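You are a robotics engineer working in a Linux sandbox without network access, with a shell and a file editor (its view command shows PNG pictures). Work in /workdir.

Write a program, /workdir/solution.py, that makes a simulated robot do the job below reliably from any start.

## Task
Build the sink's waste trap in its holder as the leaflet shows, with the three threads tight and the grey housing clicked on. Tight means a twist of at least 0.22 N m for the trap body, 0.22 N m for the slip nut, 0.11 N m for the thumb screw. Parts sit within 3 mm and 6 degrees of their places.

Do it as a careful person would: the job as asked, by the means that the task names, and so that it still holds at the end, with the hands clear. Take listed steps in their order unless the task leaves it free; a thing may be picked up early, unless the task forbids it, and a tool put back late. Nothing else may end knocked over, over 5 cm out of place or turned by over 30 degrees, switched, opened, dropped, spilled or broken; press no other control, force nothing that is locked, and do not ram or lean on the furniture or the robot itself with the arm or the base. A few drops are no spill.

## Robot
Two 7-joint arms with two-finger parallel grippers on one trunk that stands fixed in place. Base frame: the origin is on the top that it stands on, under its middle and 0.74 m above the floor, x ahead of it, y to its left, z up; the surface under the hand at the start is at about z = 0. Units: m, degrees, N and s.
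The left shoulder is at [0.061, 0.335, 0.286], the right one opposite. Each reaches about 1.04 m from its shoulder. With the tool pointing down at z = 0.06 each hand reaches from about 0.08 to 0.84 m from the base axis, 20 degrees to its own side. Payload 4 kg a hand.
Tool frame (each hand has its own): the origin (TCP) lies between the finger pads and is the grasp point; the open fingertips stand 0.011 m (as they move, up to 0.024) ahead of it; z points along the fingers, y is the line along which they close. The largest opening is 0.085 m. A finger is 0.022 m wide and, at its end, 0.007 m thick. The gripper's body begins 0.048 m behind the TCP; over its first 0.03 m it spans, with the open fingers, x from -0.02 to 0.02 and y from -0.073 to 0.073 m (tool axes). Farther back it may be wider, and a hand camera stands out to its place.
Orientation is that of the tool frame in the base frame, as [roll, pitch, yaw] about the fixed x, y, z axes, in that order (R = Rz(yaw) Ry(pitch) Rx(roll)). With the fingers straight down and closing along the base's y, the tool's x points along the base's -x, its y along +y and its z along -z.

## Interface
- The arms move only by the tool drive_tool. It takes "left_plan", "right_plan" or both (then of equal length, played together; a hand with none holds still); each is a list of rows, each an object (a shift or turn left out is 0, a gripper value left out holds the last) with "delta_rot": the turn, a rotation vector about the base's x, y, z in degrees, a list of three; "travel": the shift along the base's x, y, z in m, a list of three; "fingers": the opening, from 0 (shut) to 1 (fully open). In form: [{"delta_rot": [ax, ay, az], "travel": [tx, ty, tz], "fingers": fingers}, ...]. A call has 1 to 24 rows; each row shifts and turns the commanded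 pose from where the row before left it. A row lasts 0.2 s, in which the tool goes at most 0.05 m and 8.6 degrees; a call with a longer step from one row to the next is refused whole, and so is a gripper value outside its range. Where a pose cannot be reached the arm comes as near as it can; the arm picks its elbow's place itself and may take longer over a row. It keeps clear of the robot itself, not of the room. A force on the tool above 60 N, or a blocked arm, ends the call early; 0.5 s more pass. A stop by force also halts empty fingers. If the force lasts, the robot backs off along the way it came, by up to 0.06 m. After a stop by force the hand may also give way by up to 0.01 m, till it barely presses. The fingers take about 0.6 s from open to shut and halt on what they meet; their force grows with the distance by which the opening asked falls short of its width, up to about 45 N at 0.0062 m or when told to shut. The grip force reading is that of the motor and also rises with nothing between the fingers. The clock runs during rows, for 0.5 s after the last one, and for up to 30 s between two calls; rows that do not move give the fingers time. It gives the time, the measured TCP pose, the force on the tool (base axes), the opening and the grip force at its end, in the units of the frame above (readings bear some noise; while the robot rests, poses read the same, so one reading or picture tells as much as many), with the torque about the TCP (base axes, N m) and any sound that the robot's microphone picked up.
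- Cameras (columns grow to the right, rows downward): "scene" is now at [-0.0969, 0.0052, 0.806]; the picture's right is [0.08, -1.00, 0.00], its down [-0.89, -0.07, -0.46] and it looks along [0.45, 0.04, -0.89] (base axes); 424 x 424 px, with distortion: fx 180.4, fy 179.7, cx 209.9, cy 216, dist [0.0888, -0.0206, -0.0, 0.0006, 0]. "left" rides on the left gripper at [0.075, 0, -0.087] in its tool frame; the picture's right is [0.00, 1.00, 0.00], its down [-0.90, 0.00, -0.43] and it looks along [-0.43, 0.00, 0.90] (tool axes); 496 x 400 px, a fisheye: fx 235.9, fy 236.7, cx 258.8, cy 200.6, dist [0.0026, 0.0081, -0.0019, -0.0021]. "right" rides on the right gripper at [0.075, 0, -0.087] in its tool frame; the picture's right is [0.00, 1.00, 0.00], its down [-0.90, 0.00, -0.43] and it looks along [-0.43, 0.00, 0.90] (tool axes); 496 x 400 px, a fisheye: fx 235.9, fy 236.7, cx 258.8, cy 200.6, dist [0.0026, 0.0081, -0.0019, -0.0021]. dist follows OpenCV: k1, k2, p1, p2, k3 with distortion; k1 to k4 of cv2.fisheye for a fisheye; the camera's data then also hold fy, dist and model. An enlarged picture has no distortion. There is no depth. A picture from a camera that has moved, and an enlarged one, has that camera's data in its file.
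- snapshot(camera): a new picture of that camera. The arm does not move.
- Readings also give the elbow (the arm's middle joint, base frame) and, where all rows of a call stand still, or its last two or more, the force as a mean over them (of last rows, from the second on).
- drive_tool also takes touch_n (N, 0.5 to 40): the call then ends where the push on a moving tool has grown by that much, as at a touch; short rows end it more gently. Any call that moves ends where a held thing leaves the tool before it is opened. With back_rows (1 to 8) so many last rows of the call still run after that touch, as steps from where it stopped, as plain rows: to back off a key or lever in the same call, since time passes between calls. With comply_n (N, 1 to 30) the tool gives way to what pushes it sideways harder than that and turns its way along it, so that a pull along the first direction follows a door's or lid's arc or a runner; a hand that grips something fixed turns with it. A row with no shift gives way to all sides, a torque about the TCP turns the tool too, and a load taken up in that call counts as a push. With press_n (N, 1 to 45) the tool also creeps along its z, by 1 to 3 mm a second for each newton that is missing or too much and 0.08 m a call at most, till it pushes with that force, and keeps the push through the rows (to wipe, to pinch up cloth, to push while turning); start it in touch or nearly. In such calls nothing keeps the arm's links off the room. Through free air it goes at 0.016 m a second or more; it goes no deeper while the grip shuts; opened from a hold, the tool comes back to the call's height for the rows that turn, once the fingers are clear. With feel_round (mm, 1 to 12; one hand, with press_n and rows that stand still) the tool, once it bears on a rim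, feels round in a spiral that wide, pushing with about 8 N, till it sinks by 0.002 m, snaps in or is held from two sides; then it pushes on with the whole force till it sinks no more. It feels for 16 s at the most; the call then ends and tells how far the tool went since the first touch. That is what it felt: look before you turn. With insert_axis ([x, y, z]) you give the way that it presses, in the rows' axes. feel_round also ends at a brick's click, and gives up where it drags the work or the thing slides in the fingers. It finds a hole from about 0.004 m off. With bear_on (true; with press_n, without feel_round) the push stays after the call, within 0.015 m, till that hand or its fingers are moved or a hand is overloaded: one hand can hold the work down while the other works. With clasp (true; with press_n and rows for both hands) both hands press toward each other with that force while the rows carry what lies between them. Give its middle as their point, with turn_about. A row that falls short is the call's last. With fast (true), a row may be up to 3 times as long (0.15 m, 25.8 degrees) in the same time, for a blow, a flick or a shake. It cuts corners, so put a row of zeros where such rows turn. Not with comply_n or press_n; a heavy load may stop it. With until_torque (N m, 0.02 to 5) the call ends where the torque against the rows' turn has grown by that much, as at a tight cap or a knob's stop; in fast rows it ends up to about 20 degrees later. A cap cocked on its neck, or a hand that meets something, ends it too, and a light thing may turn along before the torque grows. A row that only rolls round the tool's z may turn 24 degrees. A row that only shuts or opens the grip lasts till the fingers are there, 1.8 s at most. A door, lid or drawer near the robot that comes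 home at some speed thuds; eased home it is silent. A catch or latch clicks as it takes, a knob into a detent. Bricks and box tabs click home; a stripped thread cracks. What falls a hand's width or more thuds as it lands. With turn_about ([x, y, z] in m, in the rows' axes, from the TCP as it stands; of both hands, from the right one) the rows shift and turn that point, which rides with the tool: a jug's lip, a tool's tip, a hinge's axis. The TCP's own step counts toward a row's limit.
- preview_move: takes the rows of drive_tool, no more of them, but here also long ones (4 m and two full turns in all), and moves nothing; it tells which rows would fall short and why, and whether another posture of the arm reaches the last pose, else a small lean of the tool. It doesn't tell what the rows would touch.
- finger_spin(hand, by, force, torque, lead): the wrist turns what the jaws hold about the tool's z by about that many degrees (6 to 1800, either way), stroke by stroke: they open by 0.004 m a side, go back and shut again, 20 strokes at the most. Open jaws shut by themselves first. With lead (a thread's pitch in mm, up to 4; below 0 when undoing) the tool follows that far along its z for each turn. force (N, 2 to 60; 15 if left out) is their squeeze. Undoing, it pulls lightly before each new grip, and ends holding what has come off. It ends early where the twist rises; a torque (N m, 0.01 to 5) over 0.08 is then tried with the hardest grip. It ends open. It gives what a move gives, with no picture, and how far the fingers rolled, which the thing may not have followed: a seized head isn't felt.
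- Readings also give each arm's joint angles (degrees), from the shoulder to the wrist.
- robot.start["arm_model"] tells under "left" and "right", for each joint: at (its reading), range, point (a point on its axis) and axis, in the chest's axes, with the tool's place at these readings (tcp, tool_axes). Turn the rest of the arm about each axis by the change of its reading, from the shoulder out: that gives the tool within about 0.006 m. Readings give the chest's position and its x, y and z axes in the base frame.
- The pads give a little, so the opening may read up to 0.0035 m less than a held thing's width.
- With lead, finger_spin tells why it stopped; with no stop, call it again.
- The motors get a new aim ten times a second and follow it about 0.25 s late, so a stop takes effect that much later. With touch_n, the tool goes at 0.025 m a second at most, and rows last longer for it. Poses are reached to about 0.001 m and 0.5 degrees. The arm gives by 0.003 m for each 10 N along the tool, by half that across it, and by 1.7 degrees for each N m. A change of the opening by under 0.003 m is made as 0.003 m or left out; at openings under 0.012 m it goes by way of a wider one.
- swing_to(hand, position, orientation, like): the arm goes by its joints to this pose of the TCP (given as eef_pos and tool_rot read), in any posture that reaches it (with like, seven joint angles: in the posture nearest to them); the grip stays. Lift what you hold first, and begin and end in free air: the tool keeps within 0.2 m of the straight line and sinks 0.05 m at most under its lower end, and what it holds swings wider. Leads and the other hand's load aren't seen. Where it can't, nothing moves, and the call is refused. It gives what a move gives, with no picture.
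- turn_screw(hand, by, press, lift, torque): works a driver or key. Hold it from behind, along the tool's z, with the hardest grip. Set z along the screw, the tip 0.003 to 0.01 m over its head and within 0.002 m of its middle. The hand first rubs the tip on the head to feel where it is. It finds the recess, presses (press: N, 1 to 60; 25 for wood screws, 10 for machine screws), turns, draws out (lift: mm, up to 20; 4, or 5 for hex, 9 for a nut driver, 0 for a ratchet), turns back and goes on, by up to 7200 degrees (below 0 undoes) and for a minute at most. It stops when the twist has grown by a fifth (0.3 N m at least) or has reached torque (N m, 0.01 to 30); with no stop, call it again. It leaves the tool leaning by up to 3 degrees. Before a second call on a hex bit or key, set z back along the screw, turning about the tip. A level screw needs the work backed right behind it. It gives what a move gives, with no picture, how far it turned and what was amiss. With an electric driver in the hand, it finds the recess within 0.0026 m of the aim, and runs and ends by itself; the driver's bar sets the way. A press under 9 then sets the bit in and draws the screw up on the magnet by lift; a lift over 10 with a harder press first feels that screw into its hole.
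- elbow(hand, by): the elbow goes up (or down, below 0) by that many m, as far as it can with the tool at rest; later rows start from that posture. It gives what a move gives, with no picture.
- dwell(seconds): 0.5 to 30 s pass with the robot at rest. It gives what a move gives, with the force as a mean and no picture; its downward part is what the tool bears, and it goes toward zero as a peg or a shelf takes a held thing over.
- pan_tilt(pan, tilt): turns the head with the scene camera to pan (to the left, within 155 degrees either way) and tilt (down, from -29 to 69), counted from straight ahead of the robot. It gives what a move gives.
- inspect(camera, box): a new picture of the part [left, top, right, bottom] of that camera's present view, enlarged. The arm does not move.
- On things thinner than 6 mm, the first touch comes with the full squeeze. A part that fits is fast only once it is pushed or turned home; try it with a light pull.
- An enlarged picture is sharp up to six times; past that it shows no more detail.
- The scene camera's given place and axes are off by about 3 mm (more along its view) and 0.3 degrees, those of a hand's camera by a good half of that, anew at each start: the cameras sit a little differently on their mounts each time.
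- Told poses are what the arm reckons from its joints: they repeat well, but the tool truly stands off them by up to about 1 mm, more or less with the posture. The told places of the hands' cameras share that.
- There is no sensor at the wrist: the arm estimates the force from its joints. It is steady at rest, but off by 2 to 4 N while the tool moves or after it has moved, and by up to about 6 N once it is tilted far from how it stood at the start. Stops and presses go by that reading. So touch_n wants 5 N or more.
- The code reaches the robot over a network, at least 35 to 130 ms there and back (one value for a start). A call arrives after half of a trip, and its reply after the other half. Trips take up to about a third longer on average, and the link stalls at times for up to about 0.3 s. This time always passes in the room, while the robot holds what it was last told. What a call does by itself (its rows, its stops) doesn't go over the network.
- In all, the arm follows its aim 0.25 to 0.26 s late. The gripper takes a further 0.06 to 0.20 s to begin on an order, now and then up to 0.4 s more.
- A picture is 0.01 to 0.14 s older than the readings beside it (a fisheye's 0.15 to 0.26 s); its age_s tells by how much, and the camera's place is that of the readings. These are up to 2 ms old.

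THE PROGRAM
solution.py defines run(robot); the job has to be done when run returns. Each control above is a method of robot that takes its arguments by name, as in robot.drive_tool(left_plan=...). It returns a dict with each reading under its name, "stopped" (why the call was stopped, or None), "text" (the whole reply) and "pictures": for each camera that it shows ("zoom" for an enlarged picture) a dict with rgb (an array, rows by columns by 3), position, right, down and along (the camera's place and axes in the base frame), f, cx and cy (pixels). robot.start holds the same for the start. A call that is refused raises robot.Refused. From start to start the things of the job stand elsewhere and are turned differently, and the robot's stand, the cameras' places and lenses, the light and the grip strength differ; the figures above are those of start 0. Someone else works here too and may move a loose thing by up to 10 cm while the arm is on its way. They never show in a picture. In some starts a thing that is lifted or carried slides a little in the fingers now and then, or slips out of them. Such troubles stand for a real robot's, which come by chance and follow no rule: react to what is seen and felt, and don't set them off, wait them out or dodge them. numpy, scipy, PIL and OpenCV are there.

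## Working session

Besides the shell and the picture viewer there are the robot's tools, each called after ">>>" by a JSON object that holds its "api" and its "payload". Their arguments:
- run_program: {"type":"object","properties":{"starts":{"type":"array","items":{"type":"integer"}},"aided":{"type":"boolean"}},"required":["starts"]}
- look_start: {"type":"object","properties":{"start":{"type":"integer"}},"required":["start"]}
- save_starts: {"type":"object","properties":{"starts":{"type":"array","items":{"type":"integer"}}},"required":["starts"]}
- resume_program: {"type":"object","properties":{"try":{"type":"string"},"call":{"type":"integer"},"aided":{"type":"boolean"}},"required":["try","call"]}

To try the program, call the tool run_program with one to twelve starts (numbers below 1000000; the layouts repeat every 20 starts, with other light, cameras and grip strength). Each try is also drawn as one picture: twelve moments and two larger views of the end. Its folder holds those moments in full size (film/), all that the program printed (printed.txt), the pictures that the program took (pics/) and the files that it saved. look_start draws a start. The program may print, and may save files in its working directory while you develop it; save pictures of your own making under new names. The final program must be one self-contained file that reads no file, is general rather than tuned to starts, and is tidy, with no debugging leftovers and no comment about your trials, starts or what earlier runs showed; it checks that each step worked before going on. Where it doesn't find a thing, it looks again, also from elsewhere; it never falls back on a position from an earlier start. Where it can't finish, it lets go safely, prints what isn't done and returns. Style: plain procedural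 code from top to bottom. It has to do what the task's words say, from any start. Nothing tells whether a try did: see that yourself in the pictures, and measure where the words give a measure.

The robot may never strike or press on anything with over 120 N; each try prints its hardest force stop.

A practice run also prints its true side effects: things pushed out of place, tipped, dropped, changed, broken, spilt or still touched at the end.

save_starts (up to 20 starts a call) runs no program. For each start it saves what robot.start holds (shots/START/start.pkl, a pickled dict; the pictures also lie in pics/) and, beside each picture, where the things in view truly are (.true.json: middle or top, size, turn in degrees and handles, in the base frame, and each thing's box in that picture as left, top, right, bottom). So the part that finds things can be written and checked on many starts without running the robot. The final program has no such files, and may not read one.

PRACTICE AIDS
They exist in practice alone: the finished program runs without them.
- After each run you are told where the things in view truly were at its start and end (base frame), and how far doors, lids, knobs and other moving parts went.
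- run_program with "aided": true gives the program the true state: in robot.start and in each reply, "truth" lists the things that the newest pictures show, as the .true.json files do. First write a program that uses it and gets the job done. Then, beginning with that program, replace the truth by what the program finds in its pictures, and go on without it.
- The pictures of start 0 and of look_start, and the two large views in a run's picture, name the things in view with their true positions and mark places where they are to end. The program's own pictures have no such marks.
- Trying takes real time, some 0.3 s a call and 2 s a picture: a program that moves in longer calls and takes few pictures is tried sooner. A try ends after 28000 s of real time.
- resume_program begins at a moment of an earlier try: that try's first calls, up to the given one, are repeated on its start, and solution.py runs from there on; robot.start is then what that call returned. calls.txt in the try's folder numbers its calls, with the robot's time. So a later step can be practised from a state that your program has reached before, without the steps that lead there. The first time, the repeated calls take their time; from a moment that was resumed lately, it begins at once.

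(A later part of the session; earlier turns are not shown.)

>>> {"api": "run_program", "payload": {"starts": [305,310,311,312,313,314,315,316,317,318,319,325], "aided": true}}

```text
start 305: the program ran to its end; ended at 1877 s after 725 calls; force stops 0; side effects: none; picture: runs/074_start305/film.png
truly, at the start (base frame, m): trap cup middle [0.19, -0.104, 0.031], turned -75.0 degrees; cup seal middle [0.181, 0.244, 0.011], turned -93.0 degrees; dip tube middle [0.045, 0.107, 0.03], turned -121.0 degrees; inlet pipe middle [0.051, 0.453, 0.048], turned 153.0 degrees; pipe washer middle [0.266, 0.239, 0.012], turned -93.0 degrees; waste gasket middle [0.351, 0.235, 0.011], turned -93.0 degrees; waste strainer middle [0.124, 0.037, 0.006], turned -92.0 degrees; trap body middle [0.333, -0.029, 0.025], turned 112.0 degrees; slip nut middle [0.132, 0.133, 0.012], turned 113.0 degrees; waste housing middle [0.21, 0.319, 0.023], turned 89.0 degrees; thumb screw middle [0.091, 0.248, 0.01], turned 132.0 degrees; trap leaflet middle [0.511, 0.108, 0.133], turned -88.0 degrees; seal rest middle [0.266, 0.239, 0.005], turned -93.0 degrees; screw block middle [0.188, 0.415, 0.011], turned -90.0 degrees; soap grate middle [0.278, -0.205, 0.007], turned -86.0 degrees; short flask middle [0.338, -0.285, 0.04], turned -90.0 degrees
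truly, at the end (base frame, m): trap cup middle [0.248, 0.1, 0.043], turned -32.0 degrees; inlet pipe middle [0.248, 0.101, 0.145], turned 152.0 degrees; waste gasket middle [0.248, 0.101, 0.219], turned -94.0 degrees; waste strainer middle [0.247, 0.101, 0.218], turned -93.0 degrees; trap body middle [0.248, 0.083, 0.102], turned -90.0 degrees; slip nut middle [0.248, 0.1, 0.141], turned 93.0 degrees; waste housing middle [0.248, 0.101, 0.198], turned 90.0 degrees; thumb screw middle [0.248, 0.101, 0.22], turned -142.0 degrees; long pump tube middle [0.308, -0.814, 0.07], turned -90.0 degrees; short pump tube middle [0.308, -0.866, 0.085], turned -90.0 degrees; tall flask middle [0.338, -0.685, 0.055], turned -90.0 degrees; pump block middle [0.308, -0.84, 0.047], turned -90.0 degrees; bristle head middle [0.343, -0.585, 0.023], turned -90.0 degrees; bamboo tray middle [0.208, 0.9, 0.018], turned -90.0 degrees; stone stand middle [0.223, -0.482, 0.011], turned -90.0 degrees; screw block middle [0.189, 0.414, 0.011], turned -90.0 degrees
Setback: no hand can get at the screw.
Setback: no hand can get at the screw.
Setback: the screw is not where it was seen.
The trap is built, tight and clicked on.

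start 310: the program ran to its end; ended at 1596 s after 587 calls; force stops 0; side effects: none; picture: runs/074_start310/film.png
truly, at the start (base frame, m): trap cup middle [0.187, -0.285, 0.031], turned -53.0 degrees; cup seal middle [0.163, 0.065, 0.011], turned -88.0 degrees; dip tube middle [0.448, -0.054, 0.03], turned -62.0 degrees; inlet pipe middle [0.241, 0.152, 0.048], turned -127.0 degrees; pipe washer middle [0.248, 0.068, 0.012], turned -88.0 degrees; waste gasket middle [0.333, 0.072, 0.011], turned -88.0 degrees; waste strainer middle [0.193, -0.155, 0.006], turned -20.0 degrees; trap body middle [0.361, -0.203, 0.025], turned 89.0 degrees; slip nut middle [0.415, 0.303, 0.012], turned -33.0 degrees; waste housing middle [0.19, -0.06, 0.023], turned 169.0 degrees; thumb screw middle [0.43, 0.214, 0.01], turned -146.0 degrees; trap leaflet middle [0.604, 0.001, 0.133], turned -89.0 degrees; screw block middle [0.288, 0.265, 0.011], turned -90.0 degrees; seal rest middle [0.248, 0.068, 0.005], turned -88.0 degrees; soap grate middle [0.378, -0.355, 0.007], turned -86.0 degrees; short flask middle [0.438, -0.435, 0.04], turned -90.0 degrees
truly, at the end (base frame, m): trap cup middle [0.348, -0.05, 0.043], turned -32.0 degrees; cup seal middle [0.349, -0.05, 0.059], turned -85.0 degrees; inlet pipe middle [0.348, -0.05, 0.145], turned -130.0 degrees; waste gasket middle [0.348, -0.051, 0.219], turned -85.0 degrees; waste strainer middle [0.348, -0.051, 0.218], turned -26.0 degrees; trap body middle [0.348, -0.067, 0.102], turned -89.0 degrees; slip nut middle [0.348, -0.05, 0.141], turned -54.0 degrees; waste housing middle [0.348, -0.05, 0.198], turned 170.0 degrees; thumb screw middle [0.348, -0.05, 0.22], turned -44.0 degrees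; bamboo tray middle [0.308, 0.75, 0.018], turned -90.0 degrees; stone stand middle [0.323, -0.632, 0.011], turned -90.0 degrees; black collar middle [0.258, -0.435, 0.013], turned -90.0 degrees; tall flask middle [0.438, -0.835, 0.055], turned -90.0 degrees; bristle head middle [0.443, -0.735, 0.023], turned -90.0 degrees; long pump tube middle [0.408, -0.964, 0.07], turned -90.0 degrees; neck seal middle [0.343, -0.445, 0.005], turned -90.0 degrees
Setback: the arm was stopped: stopped (left hand): the held thing left the tool; the commanded pose is now the measured one.
The trap is built, tight and clicked on.

start 311: the program ran to its end; ended at 1514 s after 591 calls; force stops 0; side effects: none; picture: runs/074_start311/film.png
truly, at the start (base frame, m): trap cup middle [0.347, -0.194, 0.031], turned -60.0 degrees; cup seal middle [0.268, 0.083, 0.011], turned -75.0 degrees; dip tube middle [0.118, 0.0, 0.03], turned 35.0 degrees; inlet pipe middle [0.254, 0.009, 0.048], turned 143.0 degrees; pipe washer middle [0.35, 0.105, 0.012], turned -75.0 degrees; waste gasket middle [0.432, 0.127, 0.011], turned -75.0 degrees; waste strainer middle [0.166, 0.191, 0.006], turned 87.0 degrees; trap body middle [0.448, -0.052, 0.025], turned -156.0 degrees; slip nut middle [0.329, 0.196, 0.012], turned -78.0 degrees; waste housing middle [0.473, 0.352, 0.023], turned 33.0 degrees; thumb screw middle [0.212, 0.267, 0.01], turned -73.0 degrees; trap leaflet middle [0.624, 0.019, 0.133], turned -90.0 degrees; seal rest middle [0.35, 0.105, 0.005], turned -75.0 degrees; screw block middle [0.288, 0.265, 0.011], turned -90.0 degrees; soap grate middle [0.378, -0.355, 0.007], turned -86.0 degrees
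truly, at the end (base frame, m): trap cup middle [0.348, -0.05, 0.043], turned -92.0 degrees; cup seal middle [0.348, -0.049, 0.059], turned -77.0 degrees; dip tube middle [0.348, -0.05, 0.067], turned 31.0 degrees; inlet pipe middle [0.349, -0.05, 0.145], turned 144.0 degrees; pipe washer middle [0.348, -0.05, 0.146], turned -64.0 degrees; waste gasket middle [0.348, -0.051, 0.219], turned -73.0 degrees; waste strainer middle [0.349, -0.051, 0.218], turned 87.0 degrees; trap body middle [0.347, -0.067, 0.102], turned -92.0 degrees; slip nut middle [0.348, -0.05, 0.141], turned -99.0 degrees; waste housing middle [0.349, -0.05, 0.198], turned 33.0 degrees; thumb screw middle [0.349, -0.05, 0.22], turned -87.0 degrees; bamboo tray middle [0.308, 0.75, 0.018], turned -90.0 degrees; stone stand middle [0.323, -0.632, 0.011], turned -90.0 degrees; black collar middle [0.258, -0.435, 0.013], turned -90.0 degrees; tall flask middle [0.438, -0.835, 0.055], turned -90.0 degrees; bristle head middle [0.443, -0.735, 0.023], turned -90.0 degrees
The trap is built, tight and clicked on.

start 312: the program ran to its end; ended at 1194 s after 550 calls; force stops 0; side effects: none; picture: runs/074_start312/film.png
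truly, at the start (base frame, m): trap cup middle [0.098, -0.016, 0.031], turned 39.0 degrees; cup seal middle [0.281, 0.237, 0.011], turned -96.0 degrees; dip tube middle [0.236, 0.031, 0.03], turned -9.0 degrees; inlet pipe middle [0.45, 0.303, 0.048], turned 161.0 degrees; pipe washer middle [0.366, 0.228, 0.012], turned -96.0 degrees; waste gasket middle [0.45, 0.218, 0.011], turned -96.0 degrees; waste strainer middle [0.41, 0.508, 0.006], turned 164.0 degrees; trap body middle [0.352, -0.074, 0.025], turned 27.0 degrees; slip nut middle [0.194, 0.15, 0.012], turned -84.0 degrees; waste housing middle [0.274, 0.111, 0.023], turned 21.0 degrees; thumb screw middle [0.33, 0.307, 0.01], turned 93.0 degrees; screw block middle [0.288, 0.415, 0.011], turned -90.0 degrees; trap leaflet middle [0.608, 0.163, 0.133], turned -89.0 degrees; seal rest middle [0.366, 0.228, 0.005], turned -96.0 degrees; soap grate middle [0.378, -0.205, 0.007], turned -86.0 degrees; black pump head middle [0.264, -0.21, 0.009], turned -90.0 degrees
truly, at the end (base frame, m): trap cup middle [0.348, 0.1, 0.043], turned 27.0 degrees; cup seal middle [0.348, 0.1, 0.059], turned -100.0 degrees; dip tube middle [0.348, 0.101, 0.067], turned -14.0 degrees; inlet pipe middle [0.348, 0.099, 0.145], turned 162.0 degrees; pipe washer middle [0.185, -0.166, 0.003], turned 149.0 degrees; waste gasket middle [0.451, 0.219, 0.011], turned -96.0 degrees; waste strainer middle [0.41, 0.508, 0.006], turned 164.0 degrees; trap body middle [0.347, 0.083, 0.102], turned -94.0 degrees; slip nut middle [0.194, 0.15, 0.012], turned -84.0 degrees; waste housing middle [0.274, 0.111, 0.023], turned 21.0 degrees; thumb screw middle [0.33, 0.307, 0.01], turned 93.0 degrees; black pump head middle [0.264, -0.21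, 0.009], turned -90.0 degrees; black collar middle [0.258, -0.285, 0.013], turned -90.0 degrees; soap grate middle [0.378, -0.205, 0.007], turned -86.0 degrees; neck seal middle [0.343, -0.295, 0.005], turned -90.0 degrees; short flask middle [0.438, -0.285, 0.04], turned -90.0 degrees
Setback: the washer sits too high.
Setback: something is in the way under the washer.
Setback: something is in the way under the washer.
Setback: something is in the way under the washer.
Setback: something is in the way under the washer.
Setback: something is in the way under the washer.
Setback: something is in the way under the washer.
Setback: something is in the way under the washer.
Setback: something is in the way under the washer.
Setback: something is in the way under the washer.
Setback: something is in the way under the washer.
Setback: something is in the way under the washer.
Setback: something is in the way under the washer.
Setback: something is in the way under the washer.
Setback: something is in the way under the washer.
Setback: something is in the way under the washer.
Not done: washer, nut, housing, gasket, strainer, screw.

start 313: the program ran to its end; ended at 1438 s after 525 calls; force stops 0; side effects: none; picture: runs/074_start313/film.png
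truly, at the start (base frame, m): trap cup middle [0.255, -0.2, 0.031], turned -12.0 degrees; cup seal middle [0.273, 0.098, 0.011], turned -83.0 degrees; dip tube middle [0.343, -0.261, 0.03], turned 4.0 degrees; inlet pipe middle [0.466, 0.257, 0.048], turned 33.0 degrees; pipe washer middle [0.358, 0.108, 0.012], turned -83.0 degrees; waste gasket middle [0.442, 0.118, 0.011], turned -83.0 degrees; waste strainer middle [0.185, 0.021, 0.006], turned 0.0 degrees; trap body middle [0.482, -0.011, 0.025], turned -84.0 degrees; slip nut middle [0.177, 0.323, 0.012], turned 40.0 degrees; waste housing middle [0.383, 0.271, 0.023], turned -66.0 degrees; thumb screw middle [0.275, 0.009, 0.01], turned -38.0 degrees; seal rest middle [0.358, 0.108, 0.005], turned -83.0 degrees; trap leaflet middle [0.622, 0.01, 0.133], turned -90.0 degrees; soap grate middle [0.378, -0.355, 0.007], turned -86.0 degrees; screw block middle [0.288, 0.265, 0.011], turned -90.0 degrees; short flask middle [0.438, -0.435, 0.04], turned -90.0 degrees
truly, at the end (base frame, m): trap cup middle [0.348, -0.05, 0.043], turned 30.0 degrees; cup seal middle [0.347, -0.05, 0.059], turned -81.0 degrees; dip tube middle [0.347, -0.05, 0.067], turned 4.0 degrees; inlet pipe middle [0.348, -0.05, 0.145], turned 33.0 degrees; pipe washer middle [0.348, -0.05, 0.146], turned -87.0 degrees; waste gasket middle [0.347, -0.05, 0.219], turned -90.0 degrees; waste strainer middle [0.347, -0.049, 0.218], turned -6.0 degrees; trap body middle [0.349, -0.067, 0.102], turned -87.0 degrees; slip nut middle [0.348, -0.05, 0.141], turned 28.0 degrees; waste housing middle [0.348, -0.05, 0.198], turned -68.0 degrees; thumb screw middle [0.348, -0.05, 0.22], turned 158.0 degrees; bamboo tray middle [0.308, 0.75, 0.018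], turned -90.0 degrees; stone stand middle [0.323, -0.632, 0.011], turned -90.0 degrees; black collar middle [0.258, -0.435, 0.013], turned -90.0 degrees; tall flask middle [0.438, -0.835, 0.055], turned -90.0 degrees; bristle head middle [0.443, -0.735, 0.023], turned -90.0 degrees
The trap is built, tight and clicked on.

start 314: the program ran to its end; ended at 1768 s after 691 calls; force stops 0; side effects: none; picture: runs/074_start314/film.png
truly, at the start (base frame, m): trap cup middle [0.297, -0.119, 0.031], turned -131.0 degrees; cup seal middle [0.265, 0.048, 0.011], turned -84.0 degrees; dip tube middle [0.191, -0.272, 0.03], turned 127.0 degrees; inlet pipe middle [0.43, -0.022, 0.048], turned -20.0 degrees; pipe washer middle [0.349, 0.057, 0.012], turned -84.0 degrees; waste gasket middle [0.434, 0.065, 0.011], turned -84.0 degrees; waste strainer middle [0.144, 0.141, 0.006], turned 94.0 degrees; trap body middle [0.421, -0.177, 0.025], turned 80.0 degrees; slip nut middle [0.384, 0.27, 0.012], turned -42.0 degrees; waste housing middle [0.499, 0.245, 0.023], turned -17.0 degrees; thumb screw middle [0.203, 0.289, 0.01], turned -17.0 degrees; trap leaflet middle [0.608, -0.027, 0.133], turned -91.0 degrees; seal rest middle [0.349, 0.057, 0.005], turned -84.0 degrees; screw block middle [0.288, 0.265, 0.011], turned -90.0 degrees; soap grate middle [0.378, -0.355, 0.007], turned -86.0 degrees
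truly, at the end (base frame, m): trap cup middle [0.348, -0.05, 0.043], turned -90.0 degrees; cup seal middle [0.348, -0.05, 0.059], turned -89.0 degrees; inlet pipe middle [0.349, -0.051, 0.145], turned -13.0 degrees; waste gasket middle [0.349, -0.051, 0.219], turned -78.0 degrees; waste strainer middle [0.348, -0.05, 0.218], turned 97.0 degrees; trap body middle [0.349, -0.067, 0.102], turned -88.0 degrees; slip nut middle [0.348, -0.05, 0.141], turned -55.0 degrees; waste housing middle [0.349, -0.051, 0.198], turned -12.0 degrees; thumb screw middle [0.349, -0.051, 0.22], turned -162.0 degrees; bamboo tray middle [0.308, 0.75, 0.018], turned -90.0 degrees; stone stand middle [0.323, -0.632, 0.011], turned -90.0 degrees; black collar middle [0.258, -0.435, 0.013], turned -90.0 degrees; tall flask middle [0.438, -0.835, 0.055], turned -90.0 degrees; bristle head middle [0.443, -0.735, 0.023], turned -90.0 degrees; long pump tube middle [0.408, -0.964, 0.07], turned -90.0 degrees; neck seal middle [0.343, -0.445, 0.005], turned -90.0 degrees
Setback: the housing is not where it was seen.
The trap is built, tight and clicked on.

start 315: the program ran to its end; ended at 1441 s after 550 calls; force stops 0; side effects: none; picture: runs/074_start315/film.png
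truly, at the start (base frame, m): trap cup middle [0.176, 0.105, 0.031], turned -19.0 degrees; cup seal middle [0.301, 0.094, 0.011], turned -76.0 degrees; dip tube middle [0.418, -0.135, 0.03], turned -159.0 degrees; inlet pipe middle [0.471, 0.226, 0.048], turned -109.0 degrees; pipe washer middle [0.383, 0.114, 0.012], turned -76.0 degrees; waste gasket middle [0.466, 0.134, 0.011], turned -76.0 degrees; waste strainer middle [0.243, -0.01, 0.006], turned -3.0 degrees; trap body middle [0.26, -0.204, 0.025], turned 31.0 degrees; slip nut middle [0.09, 0.091, 0.012], turned -84.0 degrees; waste housing middle [0.456, 0.375, 0.023], turned 78.0 degrees; thumb screw middle [0.442, 0.037, 0.01], turned -132.0 degrees; trap leaflet middle [0.623, 0.008, 0.133], turned -91.0 degrees; screw block middle [0.288, 0.265, 0.011], turned -90.0 degrees; seal rest middle [0.383, 0.114, 0.005], turned -76.0 degrees; soap grate middle [0.378, -0.355, 0.007], turned -86.0 degrees; black pump head middle [0.265, -0.36, 0.009], turned -90.0 degrees
truly, at the end (base frame, m): trap cup middle [0.348, -0.05, 0.043], turned -30.0 degrees; cup seal middle [0.349, -0.05, 0.059], turned -75.0 degrees; dip tube middle [0.348, -0.05, 0.067], turned -158.0 degrees; inlet pipe middle [0.349, -0.049, 0.145], turned -107.0 degrees; pipe washer middle [0.349, -0.049, 0.146], turned -77.0 degrees; waste gasket middle [0.349, -0.05, 0.219], turned -78.0 degrees; waste strainer middle [0.349, -0.049, 0.218], turned -4.0 degrees; trap body middle [0.349, -0.066, 0.102], turned -89.0 degrees; slip nut middle [0.348, -0.05, 0.141], turned -103.0 degrees; waste housing middle [0.349, -0.049, 0.198], turned 79.0 degrees; thumb screw middle [0.349, -0.049, 0.22], turned -87.0 degrees; bamboo tray middle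 [0.308, 0.75, 0.018], turned -90.0 degrees; stone stand middle [0.323, -0.632, 0.011], turned -90.0 degrees; black collar middle [0.258, -0.435, 0.013], turned -90.0 degrees; tall flask middle [0.438, -0.835, 0.055], turned -90.0 degrees; bristle head middle [0.443, -0.735, 0.023], turned -90.0 degrees
The trap is built, tight and clicked on.

start 316: the program ran to its end; ended at 1891 s after 734 calls; force stops 0; side effects: none; picture: runs/074_start316/film.png
truly, at the start (base frame, m): trap cup middle [0.161, -0.209, 0.031], turned 56.0 degrees; cup seal middle [0.243, -0.027, 0.011], turned -86.0 degrees; dip tube middle [0.263, -0.312, 0.03], turned -175.0 degrees; inlet pipe middle [0.358, 0.107, 0.048], turned -133.0 degrees; pipe washer middle [0.328, -0.022, 0.012], turned -86.0 degrees; waste gasket middle [0.413, -0.016, 0.011], turned -86.0 degrees; waste strainer middle [0.411, 0.256, 0.006], turned -52.0 degrees; trap body middle [0.41, -0.349, 0.025], turned -105.0 degrees; slip nut middle [0.239, -0.121, 0.012], turned 5.0 degrees; waste housing middle [0.129, 0.156, 0.023], turned 8.0 degrees; thumb screw middle [0.307, 0.041, 0.01], turned 107.0 degrees; short flask middle [0.438, -0.535, 0.04], turned -90.0 degrees; soap grate middle [0.378, -0.455, 0.007], turned -86.0 degrees; trap leaflet middle [0.625, -0.011, 0.133], turned -90.0 degrees; neck seal middle [0.343, -0.545, 0.005], turned -90.0 degrees; soap block middle [0.443, -0.635, 0.014], turned -6.0 degrees
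truly, at the end (base frame, m): trap cup middle [0.348, -0.15, 0.043], turned 89.0 degrees; cup seal middle [0.349, -0.149, 0.059], turned -87.0 degrees; dip tube middle [0.349, -0.149, 0.067], turned -178.0 degrees; inlet pipe middle [0.349, -0.149, 0.145], turned -137.0 degrees; pipe washer middle [0.349, -0.15, 0.146], turned -104.0 degrees; waste gasket middle [0.349, -0.149, 0.219], turned -91.0 degrees; waste strainer middle [0.348, -0.149, 0.218], turned -56.0 degrees; trap body middle [0.348, -0.166, 0.102], turned -91.0 degrees; slip nut middle [0.348, -0.15, 0.141], turned -17.0 degrees; waste housing middle [0.349, -0.149, 0.198], turned 3.0 degrees; thumb screw middle [0.349, -0.149, 0.22], turned -81.0 degrees; bamboo tray middle [0.308, 0.65, 0.018], turned -90.0 degrees; stone stand middle [0.323, -0.732, 0.011], turned -90.0 degrees; black collar middle [0.258, -0.535, 0.013], turned -90.0 degrees; neck seal middle [0.343, -0.545, 0.005], turned -90.0 degrees; black pump head middle [0.265, -0.46, 0.009], turned -90.0 degrees
Setback: the body could not be lifted.
Setback: the arm was stopped: stopped (right hand): the held thing left the tool; the commanded pose is now the measured one.
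Setback: the body could not be lifted.
The trap is built, tight and clicked on.

start 317: the program ran to its end; ended at 1761 s after 686 calls; force stops 0; side effects: none; picture: runs/074_start317/film.png
truly, at the start (base frame, m): trap cup middle [0.232, -0.179, 0.031], turned 161.0 degrees; cup seal middle [0.278, -0.015, 0.011], turned -90.0 degrees; dip tube middle [0.454, -0.158, 0.03], turned 89.0 degrees; inlet pipe middle [0.469, -0.101, 0.048], turned 180.0 degrees; pipe washer middle [0.363, -0.015, 0.012], turned -90.0 degrees; waste gasket middle [0.448, -0.015, 0.011], turned -90.0 degrees; waste strainer middle [0.142, 0.013, 0.006], turned -177.0 degrees; trap body middle [0.454, -0.333, 0.025], turned 32.0 degrees; slip nut middle [0.407, 0.066, 0.012], turned 98.0 degrees; waste housing middle [0.457, 0.212, 0.023], turned -11.0 degrees; thumb screw middle [0.364, 0.165, 0.01], turned -166.0 degrees; trap leaflet middle [0.622, -0.09, 0.133], turned -90.0 degrees; screw block middle [0.288, 0.165, 0.011], turned -90.0 degrees; soap grate middle [0.378, -0.455, 0.007], turned -86.0 degrees; seal rest middle [0.363, -0.015, 0.005], turned -90.0 degrees; short flask middle [0.438, -0.535, 0.04], turned -90.0 degrees
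truly, at the end (base frame, m): trap cup middle [0.348, -0.15, 0.043], turned -151.0 degrees; cup seal middle [0.347, -0.149, 0.059], turned -90.0 degrees; inlet pipe middle [0.347, -0.149, 0.145], turned 179.0 degrees; pipe washer middle [0.348, -0.149, 0.146], turned -93.0 degrees; waste gasket middle [0.347, -0.149, 0.219], turned -89.0 degrees; waste strainer middle [0.348, -0.149, 0.218], turned -179.0 degrees; trap body middle [0.348, -0.166, 0.102], turned -91.0 degrees; slip nut middle [0.348, -0.15, 0.141], turned 71.0 degrees; waste housing middle [0.347, -0.149, 0.198], turned -11.0 degrees; thumb screw middle [0.347, -0.149, 0.22], turned -168.0 degrees; bamboo tray middle [0.308, 0.65, 0.018], turned -90.0 degrees; stone stand middle [0.323, -0.732, 0.011], turned -90.0 degrees; black collar middle [0.258, -0.535, 0.013], turned -90.0 degrees; neck seal middle [0.343, -0.545, 0.005], turned -90.0 degrees; black pump head middle [0.264, -0.46, 0.009], turned -90.0 degrees; soap block middle [0.443, -0.635, 0.014], turned -6.0 degrees
Setback: the cup is not where it was seen.
Setback: the tube could not be lifted.
Setback: the nut could not be lifted.
The trap is built, tight and clicked on.

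start 318: the program ran to its end; ended at 1959 s after 710 calls; force stops 0; side effects: none; picture: runs/074_start318/film.png
truly, at the start (base frame, m): trap cup middle [0.181, -0.114, 0.031], turned 37.0 degrees; cup seal middle [0.18, 0.264, 0.011], turned -94.0 degrees; dip tube middle [0.269, -0.122, 0.03], turned -92.0 degrees; inlet pipe middle [0.213, 0.36, 0.048], turned -105.0 degrees; pipe washer middle [0.265, 0.258, 0.012], turned -94.0 degrees; waste gasket middle [0.35, 0.253, 0.011], turned -94.0 degrees; waste strainer middle [0.272, 0.429, 0.006], turned -166.0 degrees; trap body middle [0.147, 0.02, 0.025], turned -24.0 degrees; slip nut middle [0.019, 0.106, 0.012], turned 170.0 degrees; waste housing middle [0.027, 0.465, 0.023], turned 170.0 degrees; thumb screw middle [0.24, 0.188, 0.01], turned -97.0 degrees; trap leaflet middle [0.514, 0.082, 0.133], turned -90.0 degrees; soap grate middle [0.278, -0.205, 0.007], turned -86.0 degrees; seal rest middle [0.265, 0.258, 0.005], turned -94.0 degrees; screw block middle [0.188, 0.415, 0.011], turned -90.0 degrees; short flask middle [0.338, -0.285, 0.04], turned -90.0 degrees
truly, at the end (base frame, m): trap cup middle [0.248, 0.1, 0.043], turned 88.0 degrees; cup seal middle [0.248, 0.1, 0.059], turned -99.0 degrees; dip tube middle [0.249, 0.099, 0.067], turned -96.0 degrees; inlet pipe middle [0.249, 0.1, 0.145], turned -105.0 degrees; pipe washer middle [0.249, 0.099, 0.146], turned -96.0 degrees; waste gasket middle [0.248, 0.1, 0.219], turned -93.0 degrees; waste strainer middle [0.249, 0.1, 0.218], turned -166.0 degrees; trap body middle [0.247, 0.083, 0.102], turned -93.0 degrees; slip nut middle [0.248, 0.1, 0.141], turned 146.0 degrees; waste housing middle [0.249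, 0.1, 0.198], turned 170.0 degrees; thumb screw middle [0.249, 0.1, 0.22], turned -103.0 degrees; long pump tube middle [0.308, -0.814, 0.07], turned -90.0 degrees; short pump tube middle [0.308, -0.866, 0.085], turned -90.0 degrees; tall flask middle [0.338, -0.685, 0.055], turned -90.0 degrees; pump block middle [0.308, -0.84, 0.047], turned -90.0 degrees; bristle head middle [0.343, -0.585, 0.023], turned -90.0 degrees
Setback: no hand can get at the screw.
Setback: no hand can get at the screw.
Setback: the screw is not where it was seen.
The trap is built, tight and clicked on.

start 319: the program ran to its end; ended at 1528 s after 603 calls; force stops 0; side effects: none; picture: runs/074_start319/film.png
truly, at the start (base frame, m): trap cup middle [0.26, -0.251, 0.031], turned 107.0 degrees; cup seal middle [0.214, 0.002, 0.011], turned -94.0 degrees; dip tube middle [0.251, -0.12, 0.03], turned -18.0 degrees; inlet pipe middle [0.434, -0.128, 0.048], turned 99.0 degrees; pipe washer middle [0.299, -0.004, 0.012], turned -94.0 degrees; waste gasket middle [0.384, -0.01, 0.011], turned -94.0 degrees; waste strainer middle [0.484, 0.219, 0.006], turned -21.0 degrees; trap body middle [0.34, -0.369, 0.025], turned -170.0 degrees; slip nut middle [0.158, 0.098, 0.012], turned -170.0 degrees; waste housing middle [0.305, 0.094, 0.023], turned 167.0 degrees; thumb screw middle [0.453, 0.086, 0.01], turned -7.0 degrees; trap leaflet middle [0.622, -0.09, 0.133], turned -90.0 degrees; screw block middle [0.288, 0.165, 0.011], turned -90.0 degrees; seal rest middle [0.299, -0.004, 0.005], turned -94.0 degrees; soap grate middle [0.378, -0.455, 0.007], turned -86.0 degrees; short flask middle [0.438, -0.535, 0.04], turned -90.0 degrees
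truly, at the end (base frame, m): trap cup middle [0.348, -0.15, 0.043], turned 148.0 degrees; cup seal middle [0.348, -0.149, 0.059], turned -95.0 degrees; dip tube middle [0.348, -0.149, 0.067], turned -17.0 degrees; inlet pipe middle [0.348, -0.15, 0.145], turned 104.0 degrees; pipe washer middle [0.348, -0.15, 0.146], turned -97.0 degrees; waste gasket middle [0.348, -0.15, 0.219], turned -97.0 degrees; waste strainer middle [0.348, -0.15, 0.218], turned -21.0 degrees; trap body middle [0.348, -0.167, 0.102], turned -92.0 degrees; slip nut middle [0.348, -0.15, 0.141], turned 167.0 degrees; waste housing middle [0.348, -0.15, 0.198], turned 167.0 degrees; thumb screw middle [0.348, -0.15, 0.22], turned 146.0 degrees; bamboo tray middle [0.308, 0.65, 0.018], turned -90.0 degrees; stone stand middle [0.323, -0.732, 0.011], turned -90.0 degrees; black collar middle [0.258, -0.535, 0.013], turned -90.0 degrees; neck seal middle [0.343, -0.545, 0.005], turned -90.0 degrees; black pump head middle [0.265, -0.46, 0.009], turned -90.0 degrees
Setback: the arm was stopped: stopped (right hand): the held thing left the tool; the commanded pose is now the measured one.
The trap is built, tight and clicked on.

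start 325: the program ran to its end; ended at 1652 s after 653 calls; force stops 0; side effects: none; picture: runs/074_start325/film.png
truly, at the start (base frame, m): trap cup middle [0.19, -0.104, 0.031], turned -75.0 degrees; cup seal middle [0.181, 0.244, 0.011], turned -93.0 degrees; dip tube middle [0.045, 0.107, 0.03], turned -121.0 degrees; inlet pipe middle [0.051, 0.453, 0.048], turned 153.0 degrees; pipe washer middle [0.266, 0.239, 0.012], turned -93.0 degrees; waste gasket middle [0.351, 0.235, 0.011], turned -93.0 degrees; waste strainer middle [0.124, 0.037, 0.006], turned -92.0 degrees; trap body middle [0.333, -0.029, 0.025], turned 112.0 degrees; slip nut middle [0.132, 0.133, 0.012], turned 114.0 degrees; waste housing middle [0.209, 0.319, 0.023], turned 89.0 degrees; thumb screw middle [0.091, 0.248, 0.01], turned 132.0 degrees; trap leaflet middle [0.511, 0.108, 0.133], turned -88.0 degrees; soap grate middle [0.278, -0.205, 0.007], turned -86.0 degrees; seal rest middle [0.266, 0.239, 0.005], turned -93.0 degrees; short flask middle [0.338, -0.285, 0.04], turned -90.0 degrees; black pump head middle [0.165, -0.21, 0.009], turned -90.0 degrees
truly, at the end (base frame, m): trap cup middle [0.248, 0.101, 0.043], turned -30.0 degrees; cup seal middle [0.247, 0.101, 0.059], turned -92.0 degrees; inlet pipe middle [0.248, 0.101, 0.145], turned 157.0 degrees; pipe washer middle [0.248, 0.101, 0.146], turned -105.0 degrees; waste gasket middle [0.247, 0.101, 0.219], turned -97.0 degrees; waste strainer middle [0.247, 0.101, 0.218], turned -92.0 degrees; trap body middle [0.249, 0.084, 0.102], turned -88.0 degrees; slip nut middle [0.248, 0.101, 0.141], turned 94.0 degrees; waste housing middle [0.248, 0.101, 0.198], turned 89.0 degrees; thumb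 screw middle [0.248, 0.101, 0.22], turned -106.0 degrees; long pump tube middle [0.308, -0.814, 0.07], turned -90.0 degrees; short pump tube middle [0.308, -0.866, 0.085], turned -90.0 degrees; tall flask middle [0.338, -0.685, 0.055], turned -90.0 degrees; pump block middle [0.308, -0.84, 0.047], turned -90.0 degrees; bristle head middle [0.343, -0.585, 0.023], turned -90.0 degrees; bamboo tray middle [0.208, 0.9, 0.018], turned -90.0 degrees
Setback: something is under the fingertips.
Setback: the arm was stopped: stopped (right hand): the held thing left the tool; the commanded pose is now the measured one.
The trap is built, tight and clicked on.
```

```bash
cd /workdir/dev; awk '/install washer/{f=1} f' ../runs/074_start312/log.txt | cut -c1-210 | sed 's/  */ /g' | head -120
```

```text
 300 722.8 > install washer
 300 722.8 > pick_up washer left lean 0 w 3.8 room 20.9
 301 725.5 . drive_ l 1r f=14.7 -> [348.5 100.7 227.0] F[-0.4 -1.2 -1.5] w14.7 j7 51
 302 726.7 . swing_ l -> [350.3 101.6 257.0] F[ 0. 0. -0.3] w14.7 j7 52
 303 730.0 . swing_ l -> [349.6 237.1 219.9] F[-1. -0.9 -0.5] w14.7 j7 102
 304 732.0 . swing_ l -> [350.0 236.9 106.7] F[-0.1 -0.3 0.2] w14.7 j7 103
 305 733.2 . drive_ l 3r -> [350.1 236.9 107.1] F[-0.1 -0.3 0.3] w14.7 j7 103
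 305 733.2 > look_at left washer
 306 733.2 . inspec - {'camera': 'left', 'box': [198, 146, 281, 228]}
 306 733.2 fit1 washer q=0.89 [366.5 228.3 9.0] tilt 0.0 yaw 0 | TRUE [367.0 228.0 12.0] tilt 0 yaw -96.0 z [9.0 15.0] err [-0.5 0.3 0.0]
 306 733.2 < look_at [366.5 228.3 9.0] tilt 0.0 yaw 0 colour [0.53, 0.53, 0.53, 0.53, 0.53, 0.53]
 307 736.9 . drive_ l 14r {'touch_n': 10} -> [350.1 237.2 37.2] F[-0.6 -1.9 0.5] w14.7 j7 102
 308 738.3 . drive_ l 4r -> [350.5 237.1 37.0] F[-0.6 -0.9 0.6] w14.7 j7 102
 309 739.5 . drive_ l 3r {'touch_n': 7} -> [351.0 237.7 33.3] F[-0.9 -0.8 2.5] w14.7 j7 102
 310 740.7 . drive_ l 1r f=0.0 -> [351.0 237.6 33.2] F[-0.9 -1.8 3.1] w6.8 j7 102
 311 741.5 . drive_ l 1r -> [350.4 237.8 40.4] F[-1.1 0.2 -0.6] w6.8 j7 102
 312 743.5 . drive_ l 7r -> [350.9 237.2 93.3] F[-0.3 -0.7 -0.4] w6.8 j7 102
 312 743.5 > set_in washer left lean 0 w 3.8 room 20.9
 312 743.5 > line_up washer left lean 0 w 3.8 room 20.9
 312 743.5 > plan_set_in washer left lean 0 w 3.8 room 20.9
 312 743.5 < plan_set_in room 25.0 [347.7 100.1 218.2] tilt 0.0 yaw 0 
 313 745.7 . swing_ l -> [351.5 238.9 220.5] F[-1.3 0.1 -0.2] w6.8 j7 102
 314 747.6 . swing_ l -> [332.7 108.5 242.5] F[ 0. -0.9 -1. ] w6.8 j7 80
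 315 748.8 . drive_ l 3r -> [332.7 108.7 242.6] F[ 0.2 -0.9 -0.8] w6.8 j7 80
 316 748.8 . inspec - {'camera': 'left', 'box': [179, 182, 287, 290]}
 316 748.8 held washer q=0.84 [347.3 101.4 218.7] tilt 2.8 yaw 0 moved [-0.1 1.2 0.3] | TRUE [347.0 101.0 222.0] tilt 3 yaw -94.0 z [218.0 226.0] err [0.3 0.5 -0.2]
 317 750.4 . drive_ l 1r {'touch_n': 8} -> [334.2 106.3 242.6] F[0.1 0.1 0. ] w6.8 j7 78
 318 751.6 . drive_ l 3r {'touch_n': 8} -> [332.6 106.3 228.9] F[-1.2 -0.2 0.4] w6.8 j7 77
 319 752.8 . drive_ l 3r -> [332.6 106.2 228.9] F[-1.3 -0.2 0.4] w6.8 j7 77
 320 752.8 . inspec - {'camera': 'left', 'box': [174, 156, 289, 271]}
 320 752.8 held washer q=0.84 [347.0 100.0 204.7] tilt 0.1 yaw 0 moved [-0.2 -0.0 0.0] | TRUE [347.0 100.0 208.0] tilt 0 yaw -94.0 z [205.0 211.0] err [0.0 0.0 -0.2]
 321 755.3 . drive_ l 5r -> [333.1 105.8 221.7] F[-0.3 -0.6 0.5] w6.8 j7 77
 322 756.7 . drive_ l 4r -> [333.4 105.8 220.5] F[-0.3 -0.6 -1.1] w6.8 j7 78
 323 758.1 . drive_ l 4r -> [333.9 106.6 220.9] F[-0.6 -1.4 -1.4] w6.8 j7 77
 324 759.5 . drive_ l 4r -> [332.8 106.6 221.0] F[-0.8 -0.7 -1.2] w6.8 j7 77
 325 760.9 . drive_ l 4r -> [333.7 106.2 221.4] F[ 0.2 -0.8 0.4] w6.8 j7 78
 326 762.3 . drive_ l 4r {'touch_n': 6} -> [333.7 106.1 218.1] F[-1.1 -1.6 0.8] w6.8 j7 78
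 326 762.3 > let_go left 
 327 763.8 . drive_ l 1r f=14.7 -> [333.7 106.2 218.2] F[-1. -1.6 0.8] w14.7 j7 78
 328 766.0 . drive_ l 8r -> [333.5 105.5 268.3] F[-0.4 -0.2 -1.2] w14.7 j7 78
 328 766.0 > look_in_trap left washer
 329 766.0 . inspec - {'camera': 'left', 'box': [196, 149, 279, 231]}
 330 768.4 . drive_ l 8r -> [281.7 135.2 280.1] F[ 0. -0.4 -0.2] w14.7 j7 76
 331 768.4 . inspec - {'camera': 'left', 'box': [131, 144, 214, 227]}
 332 770.8 . drive_ l 8r -> [333.6 106.1 267.9] F[-1.1 -1.3 0.3] w14.7 j7 78
 332 770.8 fit2 washer q=0.41 [350.3 100.6 178.4] tilt 0.0 yaw 0 | TRUE [350.0 99.0 191.0] tilt 26 yaw -95.0 z [176.0 205.0] err [0.3 1.6 -9.6]
 332 770.8 fit2 washer q=0.88 [348.4 99.7 188.6] tilt 25.8 yaw 3 | TRUE [350.0 99.0 191.0] tilt 26 yaw -95.0 z [176.0 205.0] err [-0.4 0.0 0.4]
 332 770.8 < look_in_trap [348.4 99.7 188.6] tilt 25.8 yaw 3 colour [0.04, 0.03, 0.02, 0.0, 0.08, 0.07, 0.11, 0.1, 0.05, 0.07, 0.06, 0.15, 0.19, 0.24, 0.27, 0.36, 0.34, 0.29, 0.22, 0.18, 0.43, 0.38, 0.34,
 332 770.8 > press_down washer
 332 770.8 > stand_over_trap washer 
 333 785.0 . swing_ l -> [347.7 100.5 258.8] F[-0.1 -0.4 -0.1] w14.7 j7 -97 cpu 4.7
 334 786.2 . drive_ l 3r -> [347.7 100.5 258.8] F[-0.1 -0.5 -0.1] w14.7 j7 -97
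 335 787.2 . drive_ l 1r f=0.0 -> [347.7 100.5 258.8] F[-0.1 -0.4 -0.1] w0.0 j7 -97
 336 789.0 . drive_ l 6r -> [332.3 109.3 229.5] F[-0.6 -1. -1.2] w0.0 j7 -97
 337 791.1 . drive_ l 7r {'touch_n': 8} -> [332.2 108.8 222.9] F[-2.5 0.5 1.6] w0.0 j7 -97 STOP stopped in row 7 (left hand): the force on the tool changed by as much as was asked; the commanded pose no
 338 792.9 . drive_ l 6r -> [331.7 109.7 282.7] F[-0.3 -0.6 -1.7] w0.0 j7 -98
 339 794.3 . drive_ l 1r f=70.0 -> [331.7 109.7 282.3] F[-0.4 -0.6 -1.7] w70.4 j7 -98
 339 794.3 > look_in_trap left washer
 340 794.3 . inspec - {'camera': 'left', 'box': [240, 143, 323, 226]}
 341 796.6 . drive_ l 8r -> [383.6 78.2 292.5] F[-0.6 -1.1 0.6] w70.4 j7 -96
 342 796.6 . inspec - {'camera': 'left', 'box': [173, 139, 255, 222]}
 343 798.9 . drive_ l 8r -> [331.9 109.2 282.4] F[ 0.6 -1. -0.5] w70.4 j7 -98
 343 798.9 fit2 washer q=0.48 [347.2 97.5 177.4] tilt 0.0 yaw 0 | TRUE [350.0 98.0 191.0] tilt 26 yaw -94.0 z [176.0 205.0] err [-2.8 -0.5 -10.5]
 343 798.9 fit2 washer q=0.88 [348.9 99.7 187.9] tilt 25.7 yaw 4 | TRUE [350.0 98.0 191.0] tilt 26 yaw -94.0 z [176.0 205.0] err [0.1 1.0 -0.4]
 343 798.9 < look_in_trap [348.9 99.7 187.9] tilt 25.7 yaw 4 colour [0.04, 0.04, 0.03, 0.05, 0.04, 0.07, 0.07, 0.11, 0.08, 0.14, 0.09, 0.12, 0.16, 0.21, 0.24, 0.31, 0.27, 0.22, 0.19, 0.13, 0.42, 0.31, 0.3
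 343 798.9 > press_down washer
 343 798.9 > stand_over_trap washer 
 344 804.3 . swing_ l -> [348.0 100.0 259.2] F[-0.8 -0.9 -1.2] w70.4 j7 -95 cpu 4.4
 345 805.5 . drive_ l 3r -> [348.0 100.4 259.3] F[-0.8 -0.4 -1.2] w70.4 j7 -96
 346 806.7 . drive_ l 1r f=0.0 -> [348.0 100.3 259.3] F[-0.7 -0.4 -1.2] w0.0 j7 -96
 347 808.5 . drive_ l 6r -> [332.1 109.6 229.1] F[ 0.2 -0.5 0.3] w0.0 j7 -96
 348 810.5 . drive_ l 6r {'touch_n': 8} -> [332.4 109.3 222.8] F[-1.3 -0.8 0.8] w0.0 j7 -96 STOP stopped in row 6 (left hand): the force on the tool changed by as much as was asked; the commanded pose no
 349 812.3 . drive_ l 6r -> [332.1 109.8 282.9] F[-0.1 -0.3 -0.3] w0.0 j7 -96
 350 813.7 . drive_ l 1r f=70.0 -> [332.1 109.8 282.4] F[-0.1 -0.2 -0.3] w70.4 j7 -96
 350 813.7 > look_in_trap left washer
 351 813.7 . inspec - {'camera': 'left', 'box': [240, 143, 323, 226]}
 352 816.0 . drive_ l 8r -> [382.9 77.7 292.1] F[-1.4 -0.7 -0.2] w70.4 j7 -95
 353 816.0 . inspec - {'camera': 'left', 'box': [173, 139, 256, 222]}
 354 818.4 . drive_ l 8r -> [332.0 109.5 282.6] F[ 0.3 -0.1 0.5] w70.4 j7 -96
 354 818.4 fit2 washer q=0.49 [349.2 98.3 182.6] tilt 0.0 yaw 0 | TRUE [350.0 98.0 191.0] tilt 27 yaw -94.0 z [176.0 205.0] err [-0.8 0.3 -5.3]
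 354 818.4 fit2 washer q=0.86 [349.0 99.4 187.4] tilt 26.3 yaw 3 | TRUE [350.0 98.0 191.0] tilt 27 yaw -94.0 z [176.0 205.0] err [0.2 0.8 -0.8]
 354 818.4 < look_in_trap [349.0 99.4 187.4] tilt 26.3 yaw 3 colour [0.04, 0.04, 0.04, 0.05, 0.04, 0.07, 0.08, 0.11, 0.08, 0.14, 0.1, 0.15, 0.18, 0.2, 0.2, 0.28, 0.27, 0.28, 0.2, 0.15, 0.4, 0.32, 0.32, 0.
 354 818.4 !! install: the washer sits too high [0.04, 0.04, 0.04, 0.05, 0.04, 0.07, 0.08, 0.11, 0.08, 0.14, 0.1, 0.15, 0.18, 0.2, 0.2, 0.28, 0.27, 0.28, 0.2, 0.15, 0.4, 0.32, 0.32, 0.25, 0.24, 0.24, 0.22, 
 354 818.4 > withdraw 
 355 823.7 . drive_ l 1r f=70.4 -> [332.0 109.5 282.5] F[ 0.3 -0.1 0.5] w70.4 j7 -96 cpu 4.5
 356 826.9 . drive_ l 13r {'touch_n': 15} -> [332.1 110.1 342.8] F[ 0.1 -1. 0.7] w70.4 j7 -96
 356 826.9 > install washer
 356 826.9 > look_where_left washer
 356 826.9 > stand_over_trap washer
 357 839.6 . swing_ l -> [347.8 100.1 258.8] F[-0.9 -0.5 0.3] w70.4 j7 140
 358 840.9 . drive_ l 3r -> [347.8 100.1 259.0] F[-0.9 -0.4 0.3] w70.4 j7 140
 358 840.9 > look_in_trap left washer
 359 840.9 . inspec - {'camera': 'left', 'box': [218, 154, 301, 238]}
 360 843.2 . drive_ l 8r -> [347.9 159.9 269.4] F[-1.7 -1.4 0.8] w70.4 j7 149
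 361 843.2 . inspec - {'camera': 'left', 'box': [147, 149, 229, 232]}
 362 845.5 . drive_ l 8r -> [347.3 100.2 258.1] F[-0.2 -0.8 0.4] w70.4 j7 140
 362 845.5 fit2 washer q=0.39 [348.5 100.0 185.9] tilt 0.0 yaw 0 | TRUE [350.0 98.0 191.0] tilt 27 yaw -94.0 z [176.0 205.0] err [-1.5 2.0 -2.0]
 362 845.5 fit2 washer q=0.88 [349.1 99.8 187.8] tilt 26.4 yaw 3 | TRUE [350.0 98.0 191.0] tilt 27 yaw -94.0 z [176.0 205.0] err [0.2 1.1 -0.4]
 362 845.5 < look_in_trap [349.1 99.8 187.8] tilt 26.4 yaw 3 colour [0.01, 0.01, 0.02, 0.04, 0.04, 0.12, 0.07, 0.03, 0.04, 0.08, 0.08, 0.15, 0.11, 0.19, 0.29, 0.27, 0.24, 0.23, 0.15, 0.2, 0.36, 0.28, 0.21
 362 845.5 > press_down washer
 362 845.5 > stand_over_trap washer 
 363 863.8 . swing_ l -> [347.6 100.5 259.4] F[-0.6 0. 0.2] w70.4 j7 -98 cpu 5.5
 364 865.0 . drive_ l 3r -> [347.6 100.5 259.3] F[-0.7 0. 0.1] w70.4 j7 -98
 365 866.4 . drive_ l 1r f=0.0 -> [347.6 100.5 259.3] F[-0.9 -0.6 -0.3] w0.0 j7 -98
 366 868.2 . drive_ l 6r -> [331.9 108.8 229.3] F[-0.4 -0.4 -0.2] w0.0 j7 -99
 367 870.0 . drive_ l 6r {'touch_n': 8} -> [332.3 109.5 217.7] F[-1.7 -0.8 2.5] w0.0 j7 -98
 368 871.4 . drive_ l 4r {'touch_n': 6} -> [327.0 111.6 216.9] F[-0.1 0.3 1.8] w0.0 j7 -99
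 369 872.8 . drive_ l 3r {'touch_n': 6} -> [327.5 112.1 216.8] F[-0.5 -0.9 0.9] w0.0 j7 -99 STOP stopped in row 3 (left hand): the force on the tool changed by as much as was asked; the commanded pose no
 370 874.6 . drive_ l 6r -> [326.6 112.2 276.4] F[ 0. -0.1 -0.9] w0.0 j7 -99
 371 876.1 . drive_ l 1r f=70.0 -> [326.7 112.1 276.6] F[ 0.2 -1. -1.3] w70.0 j7 -99
 371 876.1 > look_in_trap left washer
 372 876.1 . inspec - {'camera': 'left', 'box': [248, 146, 331, 229]}
 373 878.4 . drive_ l 8r -> [378.7 82.6 286.4] F[-0.7 -0.2 -0.4] w70.0 j7 -97
 374 878.4 . inspec - {'camera': 'left', 'box': [179, 142, 262, 225]}
 375 880.8 . drive_ l 8r -> [326.7 111.9 276.5] F[-0.6 -1.3 -1.2] w70.0 j7 -99
 375 880.8 fit2 washer q=0.45 [348.2 99.8 186.3] tilt 0.0 yaw 0 | TRUE [351.0 98.0 190.0] tilt 34 yaw -96.0 z [173.0 207.0] err [-2.8 1.8 -0.7]
 375 880.8 fit2 washer q=0.88 [350.2 99.2 188.1] tilt 34.1 yaw 5 | TRUE [351.0 98.0 190.0] tilt 34 yaw -96.0 z [173.0 207.0] err [0.7 0.3 0.6]
 375 880.8 < look_in_trap [350.2 99.2 188.1] tilt 34.1 yaw 5 colour [0.04, 0.01, 0.04, 0.08, 0.07, 0.07, 0.07, 0.06, 0.08, 0.07, 0.1, 0.11, 0.1, 0.1, 0.17, 0.22, 0.2, 0.16, 0.14, 0.07, 0.23, 0.27, 0.24, 0
 375 880.8 > press_down washer
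 375 880.8 > stand_over_trap washer 
```

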